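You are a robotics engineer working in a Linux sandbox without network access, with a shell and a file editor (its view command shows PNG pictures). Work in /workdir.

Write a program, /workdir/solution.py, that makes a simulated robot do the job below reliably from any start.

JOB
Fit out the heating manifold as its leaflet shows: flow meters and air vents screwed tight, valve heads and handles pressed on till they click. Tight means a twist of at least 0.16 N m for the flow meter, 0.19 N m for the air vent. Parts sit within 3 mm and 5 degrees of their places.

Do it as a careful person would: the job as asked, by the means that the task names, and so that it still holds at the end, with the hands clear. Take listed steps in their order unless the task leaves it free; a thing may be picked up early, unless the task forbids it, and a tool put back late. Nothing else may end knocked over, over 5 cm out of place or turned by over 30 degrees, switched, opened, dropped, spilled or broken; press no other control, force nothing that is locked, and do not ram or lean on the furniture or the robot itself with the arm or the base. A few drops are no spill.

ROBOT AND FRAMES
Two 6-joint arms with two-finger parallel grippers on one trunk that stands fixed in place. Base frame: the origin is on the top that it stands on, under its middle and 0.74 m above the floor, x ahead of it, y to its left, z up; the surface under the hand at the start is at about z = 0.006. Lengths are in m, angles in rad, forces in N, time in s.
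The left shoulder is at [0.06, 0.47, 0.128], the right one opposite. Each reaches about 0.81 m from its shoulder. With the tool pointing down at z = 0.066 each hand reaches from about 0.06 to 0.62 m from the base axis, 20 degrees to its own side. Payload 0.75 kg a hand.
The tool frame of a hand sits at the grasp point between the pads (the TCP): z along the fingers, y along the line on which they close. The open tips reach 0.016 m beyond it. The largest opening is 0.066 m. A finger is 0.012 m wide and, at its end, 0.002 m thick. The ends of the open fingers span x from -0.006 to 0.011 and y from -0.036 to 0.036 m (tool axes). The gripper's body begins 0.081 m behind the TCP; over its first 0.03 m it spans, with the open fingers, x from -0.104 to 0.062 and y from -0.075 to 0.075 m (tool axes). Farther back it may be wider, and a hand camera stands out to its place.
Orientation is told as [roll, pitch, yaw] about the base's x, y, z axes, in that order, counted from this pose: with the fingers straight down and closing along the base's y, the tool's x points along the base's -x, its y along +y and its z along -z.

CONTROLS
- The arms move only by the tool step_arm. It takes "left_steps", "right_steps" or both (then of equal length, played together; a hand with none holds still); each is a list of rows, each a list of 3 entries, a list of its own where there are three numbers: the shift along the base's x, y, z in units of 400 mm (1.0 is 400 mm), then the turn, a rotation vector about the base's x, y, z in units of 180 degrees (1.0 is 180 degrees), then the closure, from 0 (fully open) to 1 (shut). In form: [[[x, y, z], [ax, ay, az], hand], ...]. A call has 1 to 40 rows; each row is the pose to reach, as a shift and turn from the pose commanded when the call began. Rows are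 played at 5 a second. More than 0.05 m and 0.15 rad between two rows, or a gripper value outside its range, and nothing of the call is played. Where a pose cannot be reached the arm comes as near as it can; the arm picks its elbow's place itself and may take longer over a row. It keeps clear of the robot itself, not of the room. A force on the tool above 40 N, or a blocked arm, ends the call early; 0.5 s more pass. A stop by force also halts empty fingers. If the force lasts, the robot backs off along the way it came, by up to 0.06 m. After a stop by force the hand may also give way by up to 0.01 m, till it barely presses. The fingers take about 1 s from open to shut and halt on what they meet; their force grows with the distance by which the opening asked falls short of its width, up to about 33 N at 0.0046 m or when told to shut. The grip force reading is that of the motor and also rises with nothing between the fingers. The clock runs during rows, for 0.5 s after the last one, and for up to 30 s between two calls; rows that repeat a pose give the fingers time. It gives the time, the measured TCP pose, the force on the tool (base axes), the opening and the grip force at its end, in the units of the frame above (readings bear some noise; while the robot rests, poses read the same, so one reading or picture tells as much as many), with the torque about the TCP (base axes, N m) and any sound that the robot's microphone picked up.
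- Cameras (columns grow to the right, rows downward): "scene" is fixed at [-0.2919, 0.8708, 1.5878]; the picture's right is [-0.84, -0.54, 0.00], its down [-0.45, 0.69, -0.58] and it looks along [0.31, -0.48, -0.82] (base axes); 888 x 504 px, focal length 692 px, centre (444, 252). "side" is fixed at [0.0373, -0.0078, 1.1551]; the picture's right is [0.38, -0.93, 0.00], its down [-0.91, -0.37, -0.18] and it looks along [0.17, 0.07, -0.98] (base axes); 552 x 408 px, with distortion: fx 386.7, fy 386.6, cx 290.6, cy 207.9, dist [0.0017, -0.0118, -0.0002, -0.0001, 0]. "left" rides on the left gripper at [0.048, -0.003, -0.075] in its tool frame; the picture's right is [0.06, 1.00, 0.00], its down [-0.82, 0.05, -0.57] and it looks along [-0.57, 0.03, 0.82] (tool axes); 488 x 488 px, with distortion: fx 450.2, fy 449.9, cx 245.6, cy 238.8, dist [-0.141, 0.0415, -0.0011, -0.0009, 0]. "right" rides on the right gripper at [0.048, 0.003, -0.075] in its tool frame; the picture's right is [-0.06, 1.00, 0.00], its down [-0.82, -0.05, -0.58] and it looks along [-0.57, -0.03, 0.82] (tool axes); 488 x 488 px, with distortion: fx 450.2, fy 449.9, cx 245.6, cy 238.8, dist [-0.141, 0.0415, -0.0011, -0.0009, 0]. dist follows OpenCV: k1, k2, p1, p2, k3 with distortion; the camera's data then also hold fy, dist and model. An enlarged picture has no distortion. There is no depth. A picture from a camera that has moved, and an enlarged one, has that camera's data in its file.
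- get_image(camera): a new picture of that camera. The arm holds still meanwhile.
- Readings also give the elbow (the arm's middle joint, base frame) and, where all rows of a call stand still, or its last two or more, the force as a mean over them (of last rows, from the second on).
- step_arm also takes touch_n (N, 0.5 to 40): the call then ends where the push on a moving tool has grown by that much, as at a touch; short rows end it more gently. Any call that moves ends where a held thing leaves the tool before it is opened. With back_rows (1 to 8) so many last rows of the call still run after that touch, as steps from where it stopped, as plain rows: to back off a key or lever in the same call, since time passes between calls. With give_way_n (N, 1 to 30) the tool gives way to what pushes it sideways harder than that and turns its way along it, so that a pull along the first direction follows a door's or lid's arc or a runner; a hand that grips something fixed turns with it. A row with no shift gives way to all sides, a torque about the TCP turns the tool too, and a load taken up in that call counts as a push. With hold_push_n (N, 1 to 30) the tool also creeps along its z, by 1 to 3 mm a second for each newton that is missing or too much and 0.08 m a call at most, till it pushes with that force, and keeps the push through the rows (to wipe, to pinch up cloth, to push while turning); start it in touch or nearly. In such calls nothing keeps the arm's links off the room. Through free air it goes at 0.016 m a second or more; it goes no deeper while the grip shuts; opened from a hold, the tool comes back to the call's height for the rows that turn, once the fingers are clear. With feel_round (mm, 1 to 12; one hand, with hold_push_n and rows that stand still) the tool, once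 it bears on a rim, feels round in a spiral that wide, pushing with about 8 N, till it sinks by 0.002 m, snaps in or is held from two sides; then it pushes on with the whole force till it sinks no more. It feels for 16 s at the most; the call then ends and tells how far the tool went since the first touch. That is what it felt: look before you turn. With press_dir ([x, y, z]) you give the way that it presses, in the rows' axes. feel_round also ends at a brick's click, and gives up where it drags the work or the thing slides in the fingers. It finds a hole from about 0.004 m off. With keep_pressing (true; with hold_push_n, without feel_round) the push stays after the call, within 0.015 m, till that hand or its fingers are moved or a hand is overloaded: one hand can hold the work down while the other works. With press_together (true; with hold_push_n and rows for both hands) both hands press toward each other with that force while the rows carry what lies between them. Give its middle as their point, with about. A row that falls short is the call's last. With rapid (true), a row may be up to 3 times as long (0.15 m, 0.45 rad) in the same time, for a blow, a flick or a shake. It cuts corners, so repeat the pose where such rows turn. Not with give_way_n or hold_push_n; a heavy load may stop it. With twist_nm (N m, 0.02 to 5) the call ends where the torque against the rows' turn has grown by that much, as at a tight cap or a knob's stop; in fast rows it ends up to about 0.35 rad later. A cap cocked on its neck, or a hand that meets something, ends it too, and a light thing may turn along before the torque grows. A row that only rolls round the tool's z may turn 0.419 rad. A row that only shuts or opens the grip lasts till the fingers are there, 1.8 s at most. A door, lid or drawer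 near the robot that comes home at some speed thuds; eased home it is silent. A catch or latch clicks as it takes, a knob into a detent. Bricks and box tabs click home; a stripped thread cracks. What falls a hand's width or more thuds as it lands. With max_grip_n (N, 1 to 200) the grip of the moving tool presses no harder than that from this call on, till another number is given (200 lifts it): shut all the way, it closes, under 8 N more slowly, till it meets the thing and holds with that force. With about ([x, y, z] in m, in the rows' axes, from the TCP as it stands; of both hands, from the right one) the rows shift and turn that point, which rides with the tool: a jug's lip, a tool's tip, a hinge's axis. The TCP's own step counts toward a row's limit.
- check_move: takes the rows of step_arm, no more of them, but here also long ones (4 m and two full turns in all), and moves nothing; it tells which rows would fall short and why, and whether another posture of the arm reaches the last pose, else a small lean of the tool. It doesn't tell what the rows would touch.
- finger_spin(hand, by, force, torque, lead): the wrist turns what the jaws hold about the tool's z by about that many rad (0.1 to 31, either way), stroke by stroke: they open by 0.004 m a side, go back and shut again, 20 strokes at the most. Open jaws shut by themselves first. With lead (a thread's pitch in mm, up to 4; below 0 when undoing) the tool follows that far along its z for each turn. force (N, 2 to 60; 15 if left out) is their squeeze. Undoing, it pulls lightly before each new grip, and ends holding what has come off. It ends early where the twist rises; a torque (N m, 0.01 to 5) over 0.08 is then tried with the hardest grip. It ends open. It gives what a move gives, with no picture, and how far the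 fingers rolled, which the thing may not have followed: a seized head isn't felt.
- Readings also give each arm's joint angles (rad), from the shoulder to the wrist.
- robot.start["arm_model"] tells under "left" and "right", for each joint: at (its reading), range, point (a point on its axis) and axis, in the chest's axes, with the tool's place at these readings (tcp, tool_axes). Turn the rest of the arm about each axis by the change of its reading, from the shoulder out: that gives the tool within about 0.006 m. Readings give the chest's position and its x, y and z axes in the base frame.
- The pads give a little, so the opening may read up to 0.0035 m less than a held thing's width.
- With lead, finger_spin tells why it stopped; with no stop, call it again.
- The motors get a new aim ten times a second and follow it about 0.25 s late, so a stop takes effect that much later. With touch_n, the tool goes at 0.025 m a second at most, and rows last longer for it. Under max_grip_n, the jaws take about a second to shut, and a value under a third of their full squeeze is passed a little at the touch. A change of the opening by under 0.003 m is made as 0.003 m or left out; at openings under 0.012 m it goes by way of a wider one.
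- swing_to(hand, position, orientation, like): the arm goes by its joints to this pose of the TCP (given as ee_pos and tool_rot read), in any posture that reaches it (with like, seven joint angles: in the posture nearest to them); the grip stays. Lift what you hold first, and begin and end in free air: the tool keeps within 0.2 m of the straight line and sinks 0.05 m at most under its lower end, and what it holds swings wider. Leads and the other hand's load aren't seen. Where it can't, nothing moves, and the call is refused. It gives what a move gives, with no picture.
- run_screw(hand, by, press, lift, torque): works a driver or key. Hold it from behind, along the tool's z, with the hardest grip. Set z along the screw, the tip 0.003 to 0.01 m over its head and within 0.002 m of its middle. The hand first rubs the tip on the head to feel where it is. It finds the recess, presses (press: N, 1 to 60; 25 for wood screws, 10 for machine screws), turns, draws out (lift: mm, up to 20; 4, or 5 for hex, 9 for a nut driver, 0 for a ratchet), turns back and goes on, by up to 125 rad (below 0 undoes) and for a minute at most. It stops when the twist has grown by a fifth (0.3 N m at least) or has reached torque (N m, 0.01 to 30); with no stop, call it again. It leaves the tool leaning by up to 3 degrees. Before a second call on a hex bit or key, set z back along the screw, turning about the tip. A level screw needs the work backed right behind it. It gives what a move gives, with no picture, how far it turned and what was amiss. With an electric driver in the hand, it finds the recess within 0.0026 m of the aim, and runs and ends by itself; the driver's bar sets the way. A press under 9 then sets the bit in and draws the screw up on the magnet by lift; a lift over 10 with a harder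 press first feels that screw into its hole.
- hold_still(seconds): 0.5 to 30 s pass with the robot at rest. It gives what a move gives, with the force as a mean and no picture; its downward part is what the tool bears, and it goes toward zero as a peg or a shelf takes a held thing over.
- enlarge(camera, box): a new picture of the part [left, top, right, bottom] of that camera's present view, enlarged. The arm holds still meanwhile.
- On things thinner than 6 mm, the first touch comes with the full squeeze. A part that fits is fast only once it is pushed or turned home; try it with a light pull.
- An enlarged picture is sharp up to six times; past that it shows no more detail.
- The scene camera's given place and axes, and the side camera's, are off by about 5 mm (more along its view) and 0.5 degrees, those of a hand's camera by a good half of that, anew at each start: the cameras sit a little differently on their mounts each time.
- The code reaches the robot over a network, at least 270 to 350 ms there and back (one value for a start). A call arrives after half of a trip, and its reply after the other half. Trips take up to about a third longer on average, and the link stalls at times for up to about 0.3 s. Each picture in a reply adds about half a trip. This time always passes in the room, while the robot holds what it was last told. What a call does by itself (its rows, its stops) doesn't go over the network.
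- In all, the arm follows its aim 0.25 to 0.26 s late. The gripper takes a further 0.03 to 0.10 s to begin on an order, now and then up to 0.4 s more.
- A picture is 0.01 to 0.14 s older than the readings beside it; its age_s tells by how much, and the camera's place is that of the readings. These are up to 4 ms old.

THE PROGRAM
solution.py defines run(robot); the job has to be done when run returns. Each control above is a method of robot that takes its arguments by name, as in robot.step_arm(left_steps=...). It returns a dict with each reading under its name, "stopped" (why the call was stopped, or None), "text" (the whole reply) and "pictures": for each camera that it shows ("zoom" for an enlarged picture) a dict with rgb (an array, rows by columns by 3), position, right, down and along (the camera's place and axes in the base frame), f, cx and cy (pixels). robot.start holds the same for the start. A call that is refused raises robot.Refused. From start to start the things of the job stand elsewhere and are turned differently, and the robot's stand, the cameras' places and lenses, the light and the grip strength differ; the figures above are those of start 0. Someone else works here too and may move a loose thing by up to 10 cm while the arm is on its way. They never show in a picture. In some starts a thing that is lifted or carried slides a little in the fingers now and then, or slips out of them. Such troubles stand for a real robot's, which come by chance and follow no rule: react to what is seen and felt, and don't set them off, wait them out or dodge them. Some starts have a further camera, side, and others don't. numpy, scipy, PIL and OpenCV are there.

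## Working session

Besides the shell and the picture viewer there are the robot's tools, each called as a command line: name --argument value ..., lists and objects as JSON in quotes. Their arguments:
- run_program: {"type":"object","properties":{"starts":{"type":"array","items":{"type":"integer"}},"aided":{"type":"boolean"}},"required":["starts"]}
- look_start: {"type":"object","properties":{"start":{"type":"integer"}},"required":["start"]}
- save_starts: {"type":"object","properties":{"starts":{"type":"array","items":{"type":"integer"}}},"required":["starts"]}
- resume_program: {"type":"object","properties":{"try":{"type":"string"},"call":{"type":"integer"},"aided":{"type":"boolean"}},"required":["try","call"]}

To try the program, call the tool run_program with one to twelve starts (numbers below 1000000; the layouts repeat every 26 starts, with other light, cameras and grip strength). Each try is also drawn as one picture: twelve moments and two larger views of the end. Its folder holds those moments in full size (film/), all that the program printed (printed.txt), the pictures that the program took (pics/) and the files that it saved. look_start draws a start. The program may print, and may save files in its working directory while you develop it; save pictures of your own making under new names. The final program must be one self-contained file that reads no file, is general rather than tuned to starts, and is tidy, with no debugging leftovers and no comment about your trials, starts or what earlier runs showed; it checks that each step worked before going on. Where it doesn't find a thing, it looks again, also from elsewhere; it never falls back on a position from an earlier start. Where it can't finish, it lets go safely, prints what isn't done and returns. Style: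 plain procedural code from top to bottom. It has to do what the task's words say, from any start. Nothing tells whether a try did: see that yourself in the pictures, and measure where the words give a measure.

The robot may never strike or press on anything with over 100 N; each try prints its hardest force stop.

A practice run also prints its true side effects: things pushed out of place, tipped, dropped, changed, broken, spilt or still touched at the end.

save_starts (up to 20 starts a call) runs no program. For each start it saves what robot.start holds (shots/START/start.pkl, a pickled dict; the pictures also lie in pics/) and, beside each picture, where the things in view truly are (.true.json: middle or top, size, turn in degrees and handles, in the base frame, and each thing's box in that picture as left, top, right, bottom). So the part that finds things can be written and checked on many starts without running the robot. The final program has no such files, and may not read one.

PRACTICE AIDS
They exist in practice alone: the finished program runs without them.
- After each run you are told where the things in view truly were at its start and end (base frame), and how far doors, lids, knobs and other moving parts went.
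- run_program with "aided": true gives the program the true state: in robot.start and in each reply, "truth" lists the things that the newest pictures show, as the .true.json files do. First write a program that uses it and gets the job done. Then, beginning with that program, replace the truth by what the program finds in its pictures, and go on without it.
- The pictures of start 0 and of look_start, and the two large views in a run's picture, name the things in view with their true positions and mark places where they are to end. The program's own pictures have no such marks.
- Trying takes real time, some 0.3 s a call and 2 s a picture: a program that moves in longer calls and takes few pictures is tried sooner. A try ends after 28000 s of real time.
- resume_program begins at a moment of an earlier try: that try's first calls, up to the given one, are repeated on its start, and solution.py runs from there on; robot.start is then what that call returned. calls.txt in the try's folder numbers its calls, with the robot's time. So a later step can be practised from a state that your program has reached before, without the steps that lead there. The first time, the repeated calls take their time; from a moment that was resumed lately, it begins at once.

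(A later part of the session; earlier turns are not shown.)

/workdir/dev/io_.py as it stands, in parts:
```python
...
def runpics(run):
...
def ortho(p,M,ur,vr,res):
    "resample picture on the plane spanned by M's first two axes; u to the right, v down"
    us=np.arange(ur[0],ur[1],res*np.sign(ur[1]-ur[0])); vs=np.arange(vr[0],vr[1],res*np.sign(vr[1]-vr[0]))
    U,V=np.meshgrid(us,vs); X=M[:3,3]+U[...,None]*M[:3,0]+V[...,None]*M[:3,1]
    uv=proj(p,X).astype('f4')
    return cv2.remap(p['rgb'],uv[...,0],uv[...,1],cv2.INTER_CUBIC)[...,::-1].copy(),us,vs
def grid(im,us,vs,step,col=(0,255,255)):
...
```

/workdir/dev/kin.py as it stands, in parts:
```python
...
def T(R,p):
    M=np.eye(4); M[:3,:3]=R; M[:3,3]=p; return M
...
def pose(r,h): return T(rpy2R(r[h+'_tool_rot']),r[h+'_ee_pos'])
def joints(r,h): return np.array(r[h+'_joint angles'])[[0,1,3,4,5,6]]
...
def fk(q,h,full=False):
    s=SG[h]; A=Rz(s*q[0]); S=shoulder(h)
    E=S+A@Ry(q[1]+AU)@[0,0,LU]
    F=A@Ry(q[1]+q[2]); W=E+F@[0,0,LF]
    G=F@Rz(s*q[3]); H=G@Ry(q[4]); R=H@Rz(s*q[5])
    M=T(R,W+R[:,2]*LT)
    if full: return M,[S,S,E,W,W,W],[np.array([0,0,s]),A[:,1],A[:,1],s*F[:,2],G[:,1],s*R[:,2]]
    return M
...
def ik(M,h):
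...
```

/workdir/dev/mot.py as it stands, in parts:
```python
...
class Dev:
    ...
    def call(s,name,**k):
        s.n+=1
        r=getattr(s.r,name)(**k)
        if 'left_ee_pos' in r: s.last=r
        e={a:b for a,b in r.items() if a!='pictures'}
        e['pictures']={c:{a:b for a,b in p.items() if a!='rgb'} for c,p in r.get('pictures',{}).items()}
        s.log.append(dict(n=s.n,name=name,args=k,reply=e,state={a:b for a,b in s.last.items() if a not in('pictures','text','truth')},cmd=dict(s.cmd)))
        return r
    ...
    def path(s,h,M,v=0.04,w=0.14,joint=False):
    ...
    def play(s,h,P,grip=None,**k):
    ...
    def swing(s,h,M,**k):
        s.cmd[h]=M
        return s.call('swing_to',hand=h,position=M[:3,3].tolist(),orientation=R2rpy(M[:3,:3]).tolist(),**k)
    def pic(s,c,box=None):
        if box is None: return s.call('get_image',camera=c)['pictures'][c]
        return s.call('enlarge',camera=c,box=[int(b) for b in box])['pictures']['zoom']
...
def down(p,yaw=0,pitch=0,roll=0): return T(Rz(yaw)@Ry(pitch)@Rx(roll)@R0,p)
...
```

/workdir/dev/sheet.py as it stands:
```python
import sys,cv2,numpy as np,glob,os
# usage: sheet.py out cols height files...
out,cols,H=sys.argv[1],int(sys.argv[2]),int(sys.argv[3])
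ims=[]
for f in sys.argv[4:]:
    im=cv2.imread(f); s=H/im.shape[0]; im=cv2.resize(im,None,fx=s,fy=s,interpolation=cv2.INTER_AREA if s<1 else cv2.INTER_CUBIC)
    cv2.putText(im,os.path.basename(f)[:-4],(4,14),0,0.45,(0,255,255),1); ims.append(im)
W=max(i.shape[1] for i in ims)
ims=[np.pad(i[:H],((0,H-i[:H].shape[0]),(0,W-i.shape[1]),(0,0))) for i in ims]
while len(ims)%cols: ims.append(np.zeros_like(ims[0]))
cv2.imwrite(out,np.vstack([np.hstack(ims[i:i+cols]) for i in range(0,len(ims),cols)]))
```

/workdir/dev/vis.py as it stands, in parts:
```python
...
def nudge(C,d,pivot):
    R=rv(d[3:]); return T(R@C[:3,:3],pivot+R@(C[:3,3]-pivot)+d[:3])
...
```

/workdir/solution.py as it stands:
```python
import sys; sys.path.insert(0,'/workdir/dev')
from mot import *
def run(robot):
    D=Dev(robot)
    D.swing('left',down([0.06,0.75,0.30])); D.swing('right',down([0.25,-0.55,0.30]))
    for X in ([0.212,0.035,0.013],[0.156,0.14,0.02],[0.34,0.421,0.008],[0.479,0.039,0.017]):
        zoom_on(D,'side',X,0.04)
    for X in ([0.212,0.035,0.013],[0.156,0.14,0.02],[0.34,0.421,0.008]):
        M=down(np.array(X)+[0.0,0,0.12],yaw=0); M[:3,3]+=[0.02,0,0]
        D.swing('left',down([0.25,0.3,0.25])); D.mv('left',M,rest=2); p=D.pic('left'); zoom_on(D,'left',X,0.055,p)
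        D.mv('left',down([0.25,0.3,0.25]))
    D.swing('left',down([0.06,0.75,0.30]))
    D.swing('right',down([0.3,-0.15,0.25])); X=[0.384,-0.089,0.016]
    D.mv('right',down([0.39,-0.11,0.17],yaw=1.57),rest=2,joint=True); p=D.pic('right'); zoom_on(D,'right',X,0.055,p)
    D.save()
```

View /workdir/tmp/a.png

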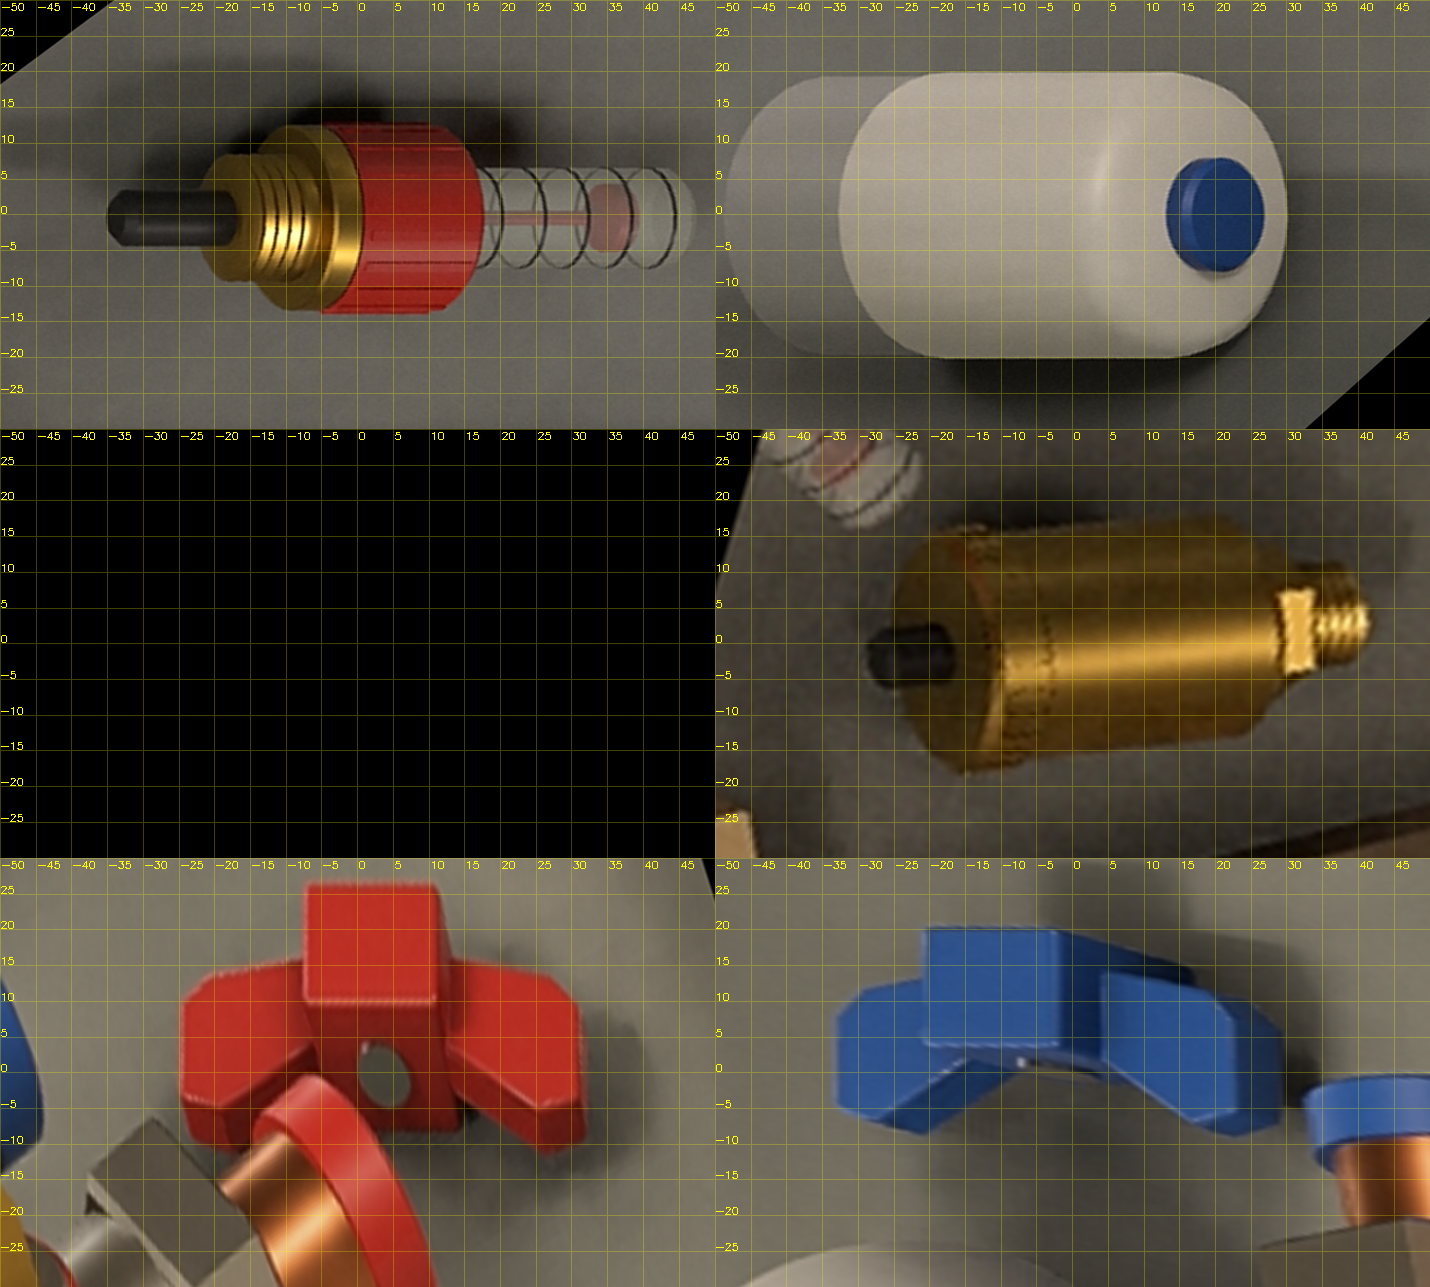

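```bash
cd /workdir; sed -i 's/down(\[0.06,0.75,0.30\])/down([0.25,0.6,0.30])/g' solution.py
```

```text
(no output)
```

run_program --starts '[1]'

```text
start 1: the program ran to its end; ended at 38 s after 26 calls; force stops 0; side effects: none; picture: runs/009_start1/film.png
truly, at the start (base frame, m): flow meter middle [0.177, -0.243, 0.013], turned -125.0 degrees; flow meter middle [0.212, 0.035, 0.013], turned 89.0 degrees; flow meter middle [0.096, 0.04, 0.013], turned -123.0 degrees; flow meter middle [0.314, -0.262, 0.013], turned -125.0 degrees; air vent middle [0.384, -0.089, 0.016], turned -72.0 degrees; air vent middle [0.479, 0.039, 0.017], turned 170.0 degrees; valve head middle [0.156, 0.14, 0.02], turned 83.0 degrees; valve head middle [0.47, 0.206, 0.02], turned -44.0 degrees; valve head middle [0.179, 0.361, 0.02], turned -1.0 degrees; valve head middle [0.338, 0.351, 0.02], turned 167.0 degrees; valve handle middle [0.075, 0.333, 0.008], turned 93.0 degrees; valve handle middle [0.34, 0.421, 0.008], turned 146.0 degrees; cover screw middle [0.215, -0.355, 0.016], turned -90.0 degrees; manifold leaflet middle [0.614, 0.105, 0.133], turned -90.0 degrees; cover screw middle [0.215, -0.395, 0.016], turned -90.0 degrees; consumer unit cover middle [0.355, -0.43, 0.013], turned -90.0 degrees
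truly, at the end (base frame, m): flow meter middle [0.177, -0.243, 0.013], turned -125.0 degrees; flow meter middle [0.212, 0.035, 0.013], turned 89.0 degrees; flow meter middle [0.096, 0.04, 0.013], turned -123.0 degrees; flow meter middle [0.314, -0.262, 0.013], turned -125.0 degrees; air vent middle [0.384, -0.089, 0.016], turned -72.0 degrees; air vent middle [0.479, 0.039, 0.017], turned 170.0 degrees; valve head middle [0.156, 0.14, 0.02], turned 83.0 degrees; valve head middle [0.47, 0.206, 0.02], turned -44.0 degrees; valve head middle [0.179, 0.361, 0.02], turned -1.0 degrees; valve head middle [0.338, 0.351, 0.02], turned 167.0 degrees; valve handle middle [0.075, 0.333, 0.008], turned 93.0 degrees; valve handle middle [0.34, 0.421, 0.008], turned 146.0 degrees; manifold leaflet middle [0.614, 0.105, 0.133], turned -90.0 degrees; cover screw middle [0.215, -0.355, 0.016], turned -90.0 degrees; consumer unit cover middle [0.355, -0.43, 0.013], turned -90.0 degrees; cover screw middle [0.215, -0.395, 0.016], turned -90.0 degrees
```

```bash
cd /workdir; python3 dev/sheet.py tmp/a.png 4 408 $(ls runs/009_start1/pics/*zoom.png)
```

```text
(no output)
```

View /workdir/tmp/a.png

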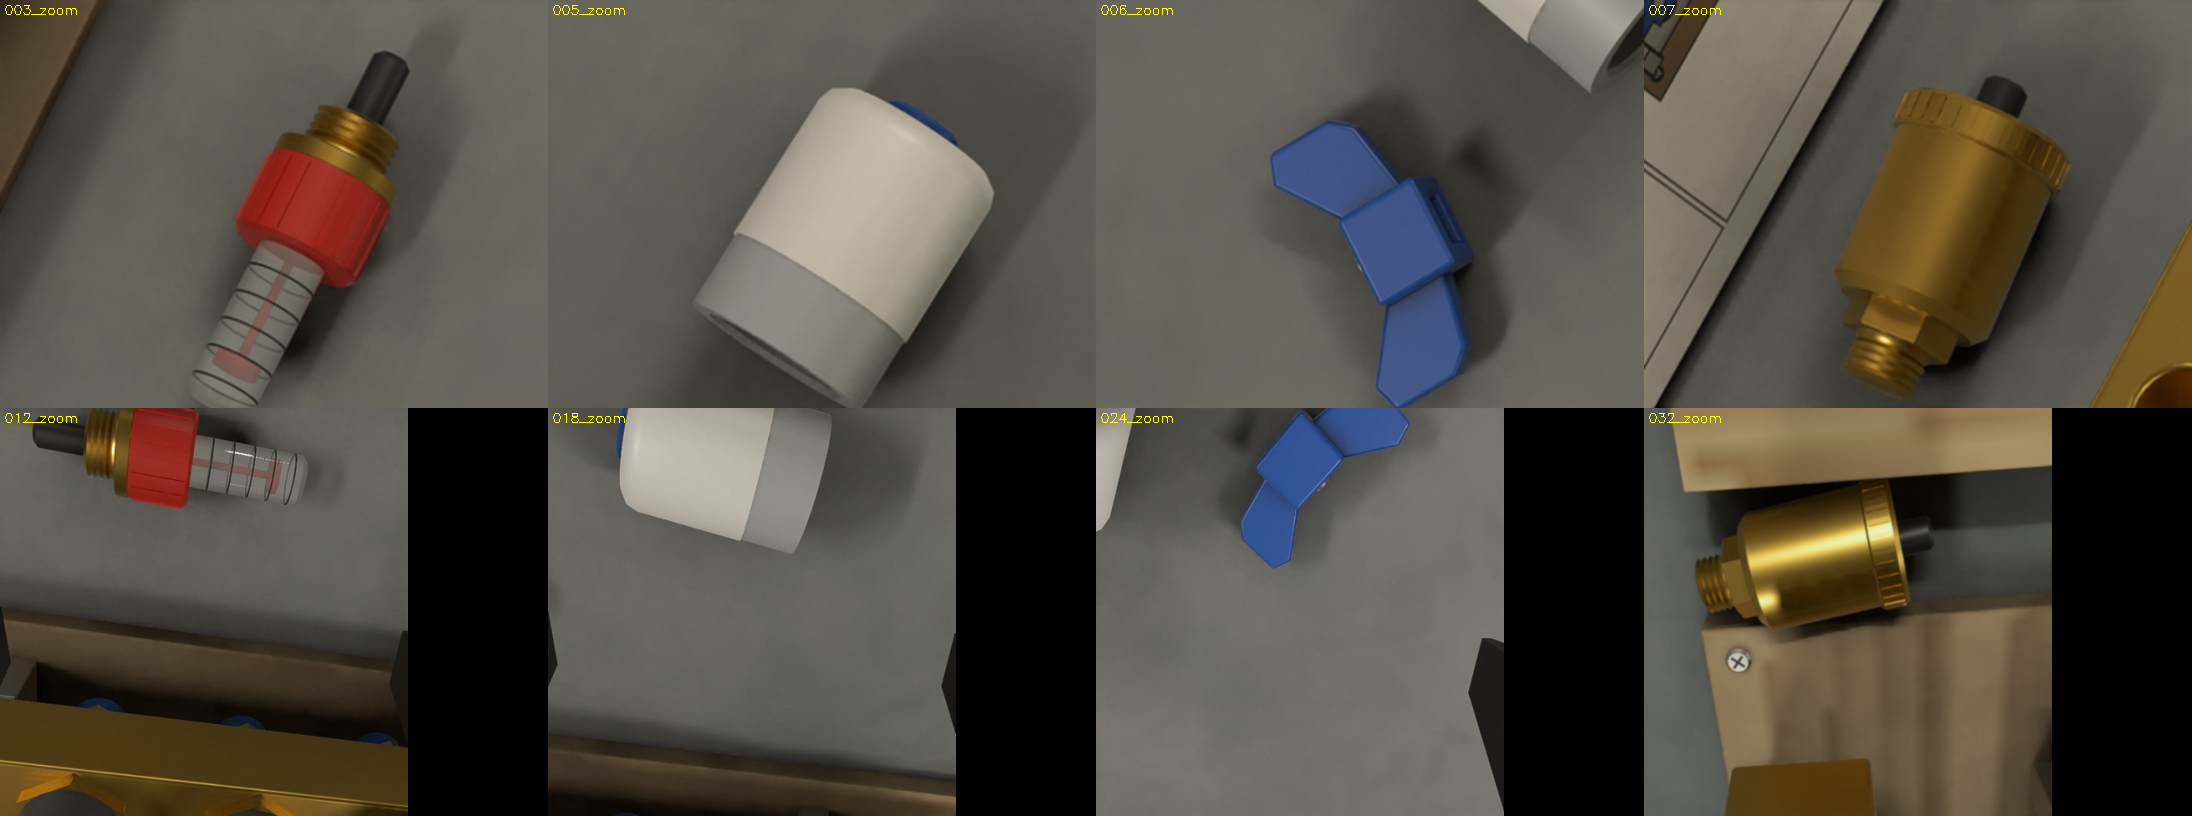

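```bash
cd /workdir; cat > tmp/t.py <<'E'
import sys; sys.path.insert(0,'/workdir/dev')
from io_ import *
from vis import *
G,par=pickle.load(open('tmp/ba.pkl','rb'))
def cam(gi,ym): g=G[gi]; return T(np.eye(3),[0.345,ym-0.005,0])@nudge(g['C0'],g['d'],g['C0'][:3,3])
def setc(p,C): p=dict(p); p['position']=C[:3,3]; p['right'],p['down'],p['along']=C[:3,:3].T; p['cx']-=.5; p['cy']-=.5; return p
def view(p,c,yaw,ur=(-0.042,0.042),vr=(0.024,-0.024),plane=None):
    a=np.array([np.cos(np.radians(yaw)),np.sin(np.radians(yaw)),0]); v=np.cross(p['position']-c,a); v/=np.linalg.norm(v)
    if plane is not None: v=np.cross([0,0,1],a)
    print('obliquity',np.degrees(np.arcsin(a@(p['position']-c)/np.linalg.norm(p['position']-c))))
    im,us,vs=ortho(p,T(np.array([a,v,np.cross(a,v)]).T,c),ur,vr,0.0001); return grid(im,us,vs,0.005)
C=cam(1,0.1); P=runpics('runs/009_start1')
a=view(setc(P[0],C),np.array([0.212,0.035,0.013]),89)
b=view(setc(P[1],C),np.array([0.156,0.14,0.02]),83+180)
c=view(setc(P[2],C),np.array([0.34,0.421,0.012]),146+180,plane=1)
d=view(setc(P[3],C),np.array([0.479,0.039,0.0165]),-88)
cv2.imwrite('tmp/a.png',np.vstack([np.hstack([a,b]),np.hstack([c,d])]))
E
python3 tmp/t.py
```

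```text
obliquity 11.67382687821484
obliquity -5.844332608287264
obliquity -5.7046327169918385
obliquity -11.66892893037207
```

View /workdir/tmp/a.png

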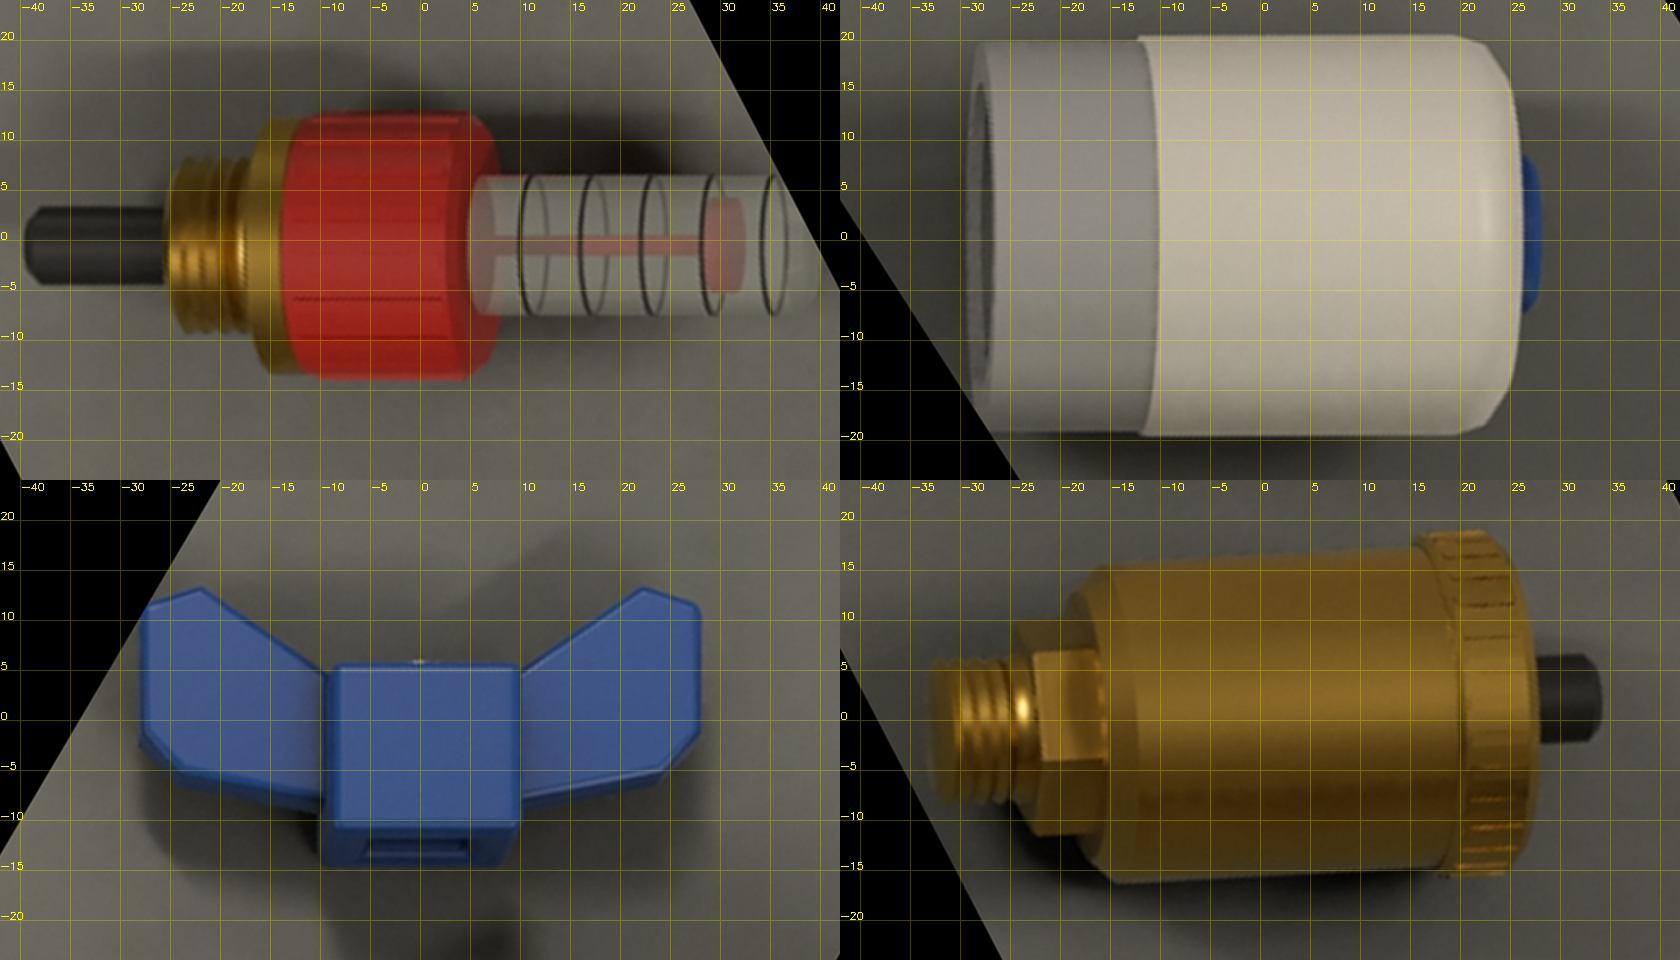

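```bash
cd /workdir; cat > solution.py <<'E'
import sys; sys.path.insert(0,'/workdir/dev')
from mot import *
def run(robot):
    D=Dev(robot); h='right'
    D.swing('left',down([0.25,0.6,0.30])); M=down([0.36,-0.05,0.2]); D.swing(h,M)
    q0=ik(M,h)[0]; out=[]
    for j in range(6):
        st=(0.002,0.004,0.003,0.002,0.002,0.003)[j]
        for k in list(range(0,8))+list(range(8,-8,-1))+list(range(-8,1)):
            q=q0.copy(); q[j]+=k*st; r=D.play(h,[fk(q,h)]); a=pose(r,h); b=joints(r,h)
            out.append((j,q-q0,ik(a,h)[0]-q0,b-q0))
    for i in range(4):
        r=D.call('hold_still',seconds=0.5); p=D.pic(h); print(pose(r,h)[:3,3],r[h+'_tool_rot'],joints(r,h),p['position'],p['right'])
    pickle.dump(out,open('steps.pkl','wb'))
E
```

```text
(no output)
```

run_program --starts '[1]'

```text
start 1: the program ran to its end; ended at 213 s after 208 calls; force stops 0; side effects: none; picture: runs/010_start1/film.png
truly, at the start (base frame, m): flow meter middle [0.177, -0.243, 0.013], turned -125.0 degrees; flow meter middle [0.212, 0.035, 0.013], turned 89.0 degrees; flow meter middle [0.096, 0.04, 0.013], turned -123.0 degrees; flow meter middle [0.314, -0.262, 0.013], turned -125.0 degrees; air vent middle [0.384, -0.089, 0.016], turned -72.0 degrees; air vent middle [0.479, 0.039, 0.017], turned 170.0 degrees; valve head middle [0.156, 0.14, 0.02], turned 83.0 degrees; valve head middle [0.47, 0.206, 0.02], turned -44.0 degrees; valve head middle [0.179, 0.361, 0.02], turned -1.0 degrees; valve head middle [0.338, 0.351, 0.02], turned 167.0 degrees; valve handle middle [0.075, 0.333, 0.008], turned 93.0 degrees; valve handle middle [0.34, 0.421, 0.008], turned 146.0 degrees; cover screw middle [0.215, -0.355, 0.016], turned -90.0 degrees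; manifold leaflet middle [0.614, 0.105, 0.133], turned -90.0 degrees; cover screw middle [0.215, -0.395, 0.016], turned -90.0 degrees; consumer unit cover middle [0.355, -0.43, 0.013], turned -90.0 degrees
truly, at the end (base frame, m): flow meter middle [0.177, -0.243, 0.013], turned -125.0 degrees; flow meter middle [0.212, 0.035, 0.013], turned 89.0 degrees; flow meter middle [0.096, 0.04, 0.013], turned -123.0 degrees; flow meter middle [0.314, -0.262, 0.013], turned -125.0 degrees; air vent middle [0.384, -0.089, 0.016], turned -72.0 degrees; air vent middle [0.479, 0.039, 0.017], turned 170.0 degrees; valve head middle [0.156, 0.14, 0.02], turned 83.0 degrees; valve head middle [0.47, 0.206, 0.02], turned -44.0 degrees; valve head middle [0.179, 0.361, 0.02], turned -1.0 degrees; valve head middle [0.338, 0.351, 0.02], turned 167.0 degrees; valve handle middle [0.075, 0.333, 0.008], turned 93.0 degrees; valve handle middle [0.34, 0.421, 0.008], turned 146.0 degrees; manifold leaflet middle [0.614, 0.105, 0.133], turned -90.0 degrees; cover screw middle [0.215, -0.355, 0.016], turned -90.0 degrees; consumer unit cover middle [0.355, -0.43, 0.013], turned -90.0 degrees
[ 0.36   -0.0499  0.188 ] [-0.021, 0.012, 0.009] [ 0.951  0.635  0.757 -0.002  1.775  0.941] [ 0.3134 -0.0461  0.2636] [ 0.0525  0.9984 -0.0235]
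[ 0.36   -0.0499  0.188 ] [-0.021, 0.012, 0.009] [ 0.951  0.635  0.757 -0.002  1.775  0.941] [ 0.3133 -0.0461  0.2636] [ 0.0525  0.9984 -0.0237]
[ 0.3595 -0.0497  0.188 ] [-0.019, 0.015, 0.008] [0.951 0.635 0.756 0.002 1.775 0.942] [ 0.3133 -0.0458  0.2637] [ 0.0532  0.9984 -0.0215]
[ 0.3596 -0.0497  0.188 ] [-0.019, 0.015, 0.008] [0.951 0.635 0.756 0.002 1.775 0.942] [ 0.3133 -0.0458  0.2638] [ 0.0534  0.9984 -0.0213]
```

```bash
cd /workdir; python3 - <<'E'
import pickle,numpy as np
o=pickle.load(open('runs/010_start1/steps.pkl','rb'))
np.set_printoptions(linewidth=250,suppress=True)
for j in range(6):
    L=[x for x in o if x[0]==j]
    print(j,'cmd',' '.join('%4.0f'%(x[1][j]*1000) for x in L))
    print(j,'ik ',' '.join('%4.0f'%(x[2][j]*1000) for x in L))
    print(j,'jnt',' '.join('%4.0f'%(x[3][j]*1000) for x in L))
    print('   others std',np.round(np.std([x[2] for x in L],0)*1000,1),np.round(np.std([x[3] for x in L],0)*1000,1))
E
```

```text
0 cmd    0    2    4    6    8   10   12   14   16   14   12   10    8    6    4    2    0   -2   -4   -6   -8  -10  -12  -14  -16  -14  -12  -10   -8   -6   -4   -2    0
0 ik    -2   -1   -1    2    2    4    5    7    8    8    9    9    9    9    8    8    6    4    2    1    1   -1   -7   -8  -11  -12  -12  -12  -12  -11   -8   -7   -3
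0 jnt   -3   -2   -2    2    2    4    5    5    7    7    7    9    9    9    7    7    5    4    2    0    0   -2   -7   -9  -12  -12  -12  -12  -12  -12   -9   -7   -3
   others std [7.3 3.2 4.7 1.4 3.9 1.3] [7.3 3.5 5.2 1.6 4.3 1.6]
1 cmd    0    4    8   12   16   20   24   28   32   28   24   20   16   12    8    4    0   -4   -8  -12  -16  -20  -24  -28  -32  -28  -24  -20  -16  -12   -8   -4    0
1 ik    17   15   16   16   24   25   34   35   42   43   44   43   44   43   44   43   39   34   33   27   25   21   17   13    6    4    3    4    2    4    4    7    5
1 jnt   16   16   16   16   25   25   35   35   42   44   44   44   44   44   44   41   41   35   32   27   25   22   18   15    6    4    2    4    2    2    4    6    6
   others std [ 0.6 15.2  5.   1.4  4.5  0.7] [ 0.4 15.3  4.6  1.5  4.8  0. ]
2 cmd    0    3    6    9   12   15   18   21   24   21   18   15   12    9    6    3    0   -3   -6   -9  -12  -15  -18  -21  -24  -21  -18  -15  -12   -9   -6   -3    0
2 ik    12   13   15   19   19   20   31   28   34   30   21   19   18   18   15   19   15    9   13    8    7    7    3  -12  -17  -13  -15    2   -0    1   -0    4    1
2 jnt   10   12   12   15   19   17   27   27   29   29   20   19   17   17   15   17   15   12   12   10    8    5    1  -11  -18  -16  -14    0    1   -2   -2    3    3
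   others std [ 0.4  4.5 12.8  1.5  4.9  0.6] [ 0.8  4.1 12.3  1.8  4.2  0. ]
3 cmd    0    2    4    6    8   10   12   14   16   14   12   10    8    6    4    2    0   -2   -4   -6   -8  -10  -12  -14  -16  -14  -12  -10   -8   -6   -4   -2    0
3 ik    -2   -2    4    3    3    3    5    5   11   11   11   11    8    8    8    8    8    2   -1   -1   -4   -4   -4  -16  -15  -17  -14  -14  -11  -11  -11  -11    0
3 jnt    0    0    3    3    3    3    7    7   10   10   10   10    9    9    9    9    9    3    0   -2   -3   -3   -3  -16  -16  -16  -12  -12  -10  -10  -10  -10    2
   others std [0.3 1.2 5.  8.9 4.6 0.8] [0.  1.  4.9 8.6 4.6 0.7]
4 cmd    0    2    4    6    8   10   12   14   16   14   12   10    8    6    4    2    0   -2   -4   -6   -8  -10  -12  -14  -16  -14  -12  -10   -8   -6   -4   -2    0
4 ik    -3   -1   -2   -5    1    9    9   10    9    9   10   11   14   15   -1    1    4    4    4   -6   -6   -5   -5  -20  -20  -20  -20  -15  -13  -12  -18  -13   -3
4 jnt   -4   -1   -4   -6    1   12   10   12   10   10   10   12   17   17    3    3    3    3    3   -6   -6   -6   -6  -20  -20  -20  -21  -16  -11  -11  -16  -11    1
   others std [ 0.2  1.2  6.1  1.4 10.6  0.4] [ 0.   0.8  5.7  1.2 11.1  0. ]
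5 cmd    0    3    6    9   12   15   18   21   24   21   18   15   12    9    6    3    0   -3   -6   -9  -12  -15  -18  -21  -24  -21  -18  -15  -12   -9   -6   -3    0
5 ik     0    0    1    0    0    0   12   12   15   18   17   17   17   16   16   14    3    2    3    0   -2   -2  -12  -12  -12  -12  -12  -11  -13  -13   -9   -9   -8
5 jnt   -2   -2    0    0    0    0   11   11   12   16   16   16   16   14   14   14    0    0    0   -2   -3   -3  -14  -14  -14  -14  -14  -14  -14  -14  -10  -10  -10
   others std [ 0.4  0.9  5.3  1.7  4.3 10.8] [ 0.   0.9  5.   1.9  4.7 10.9]
```

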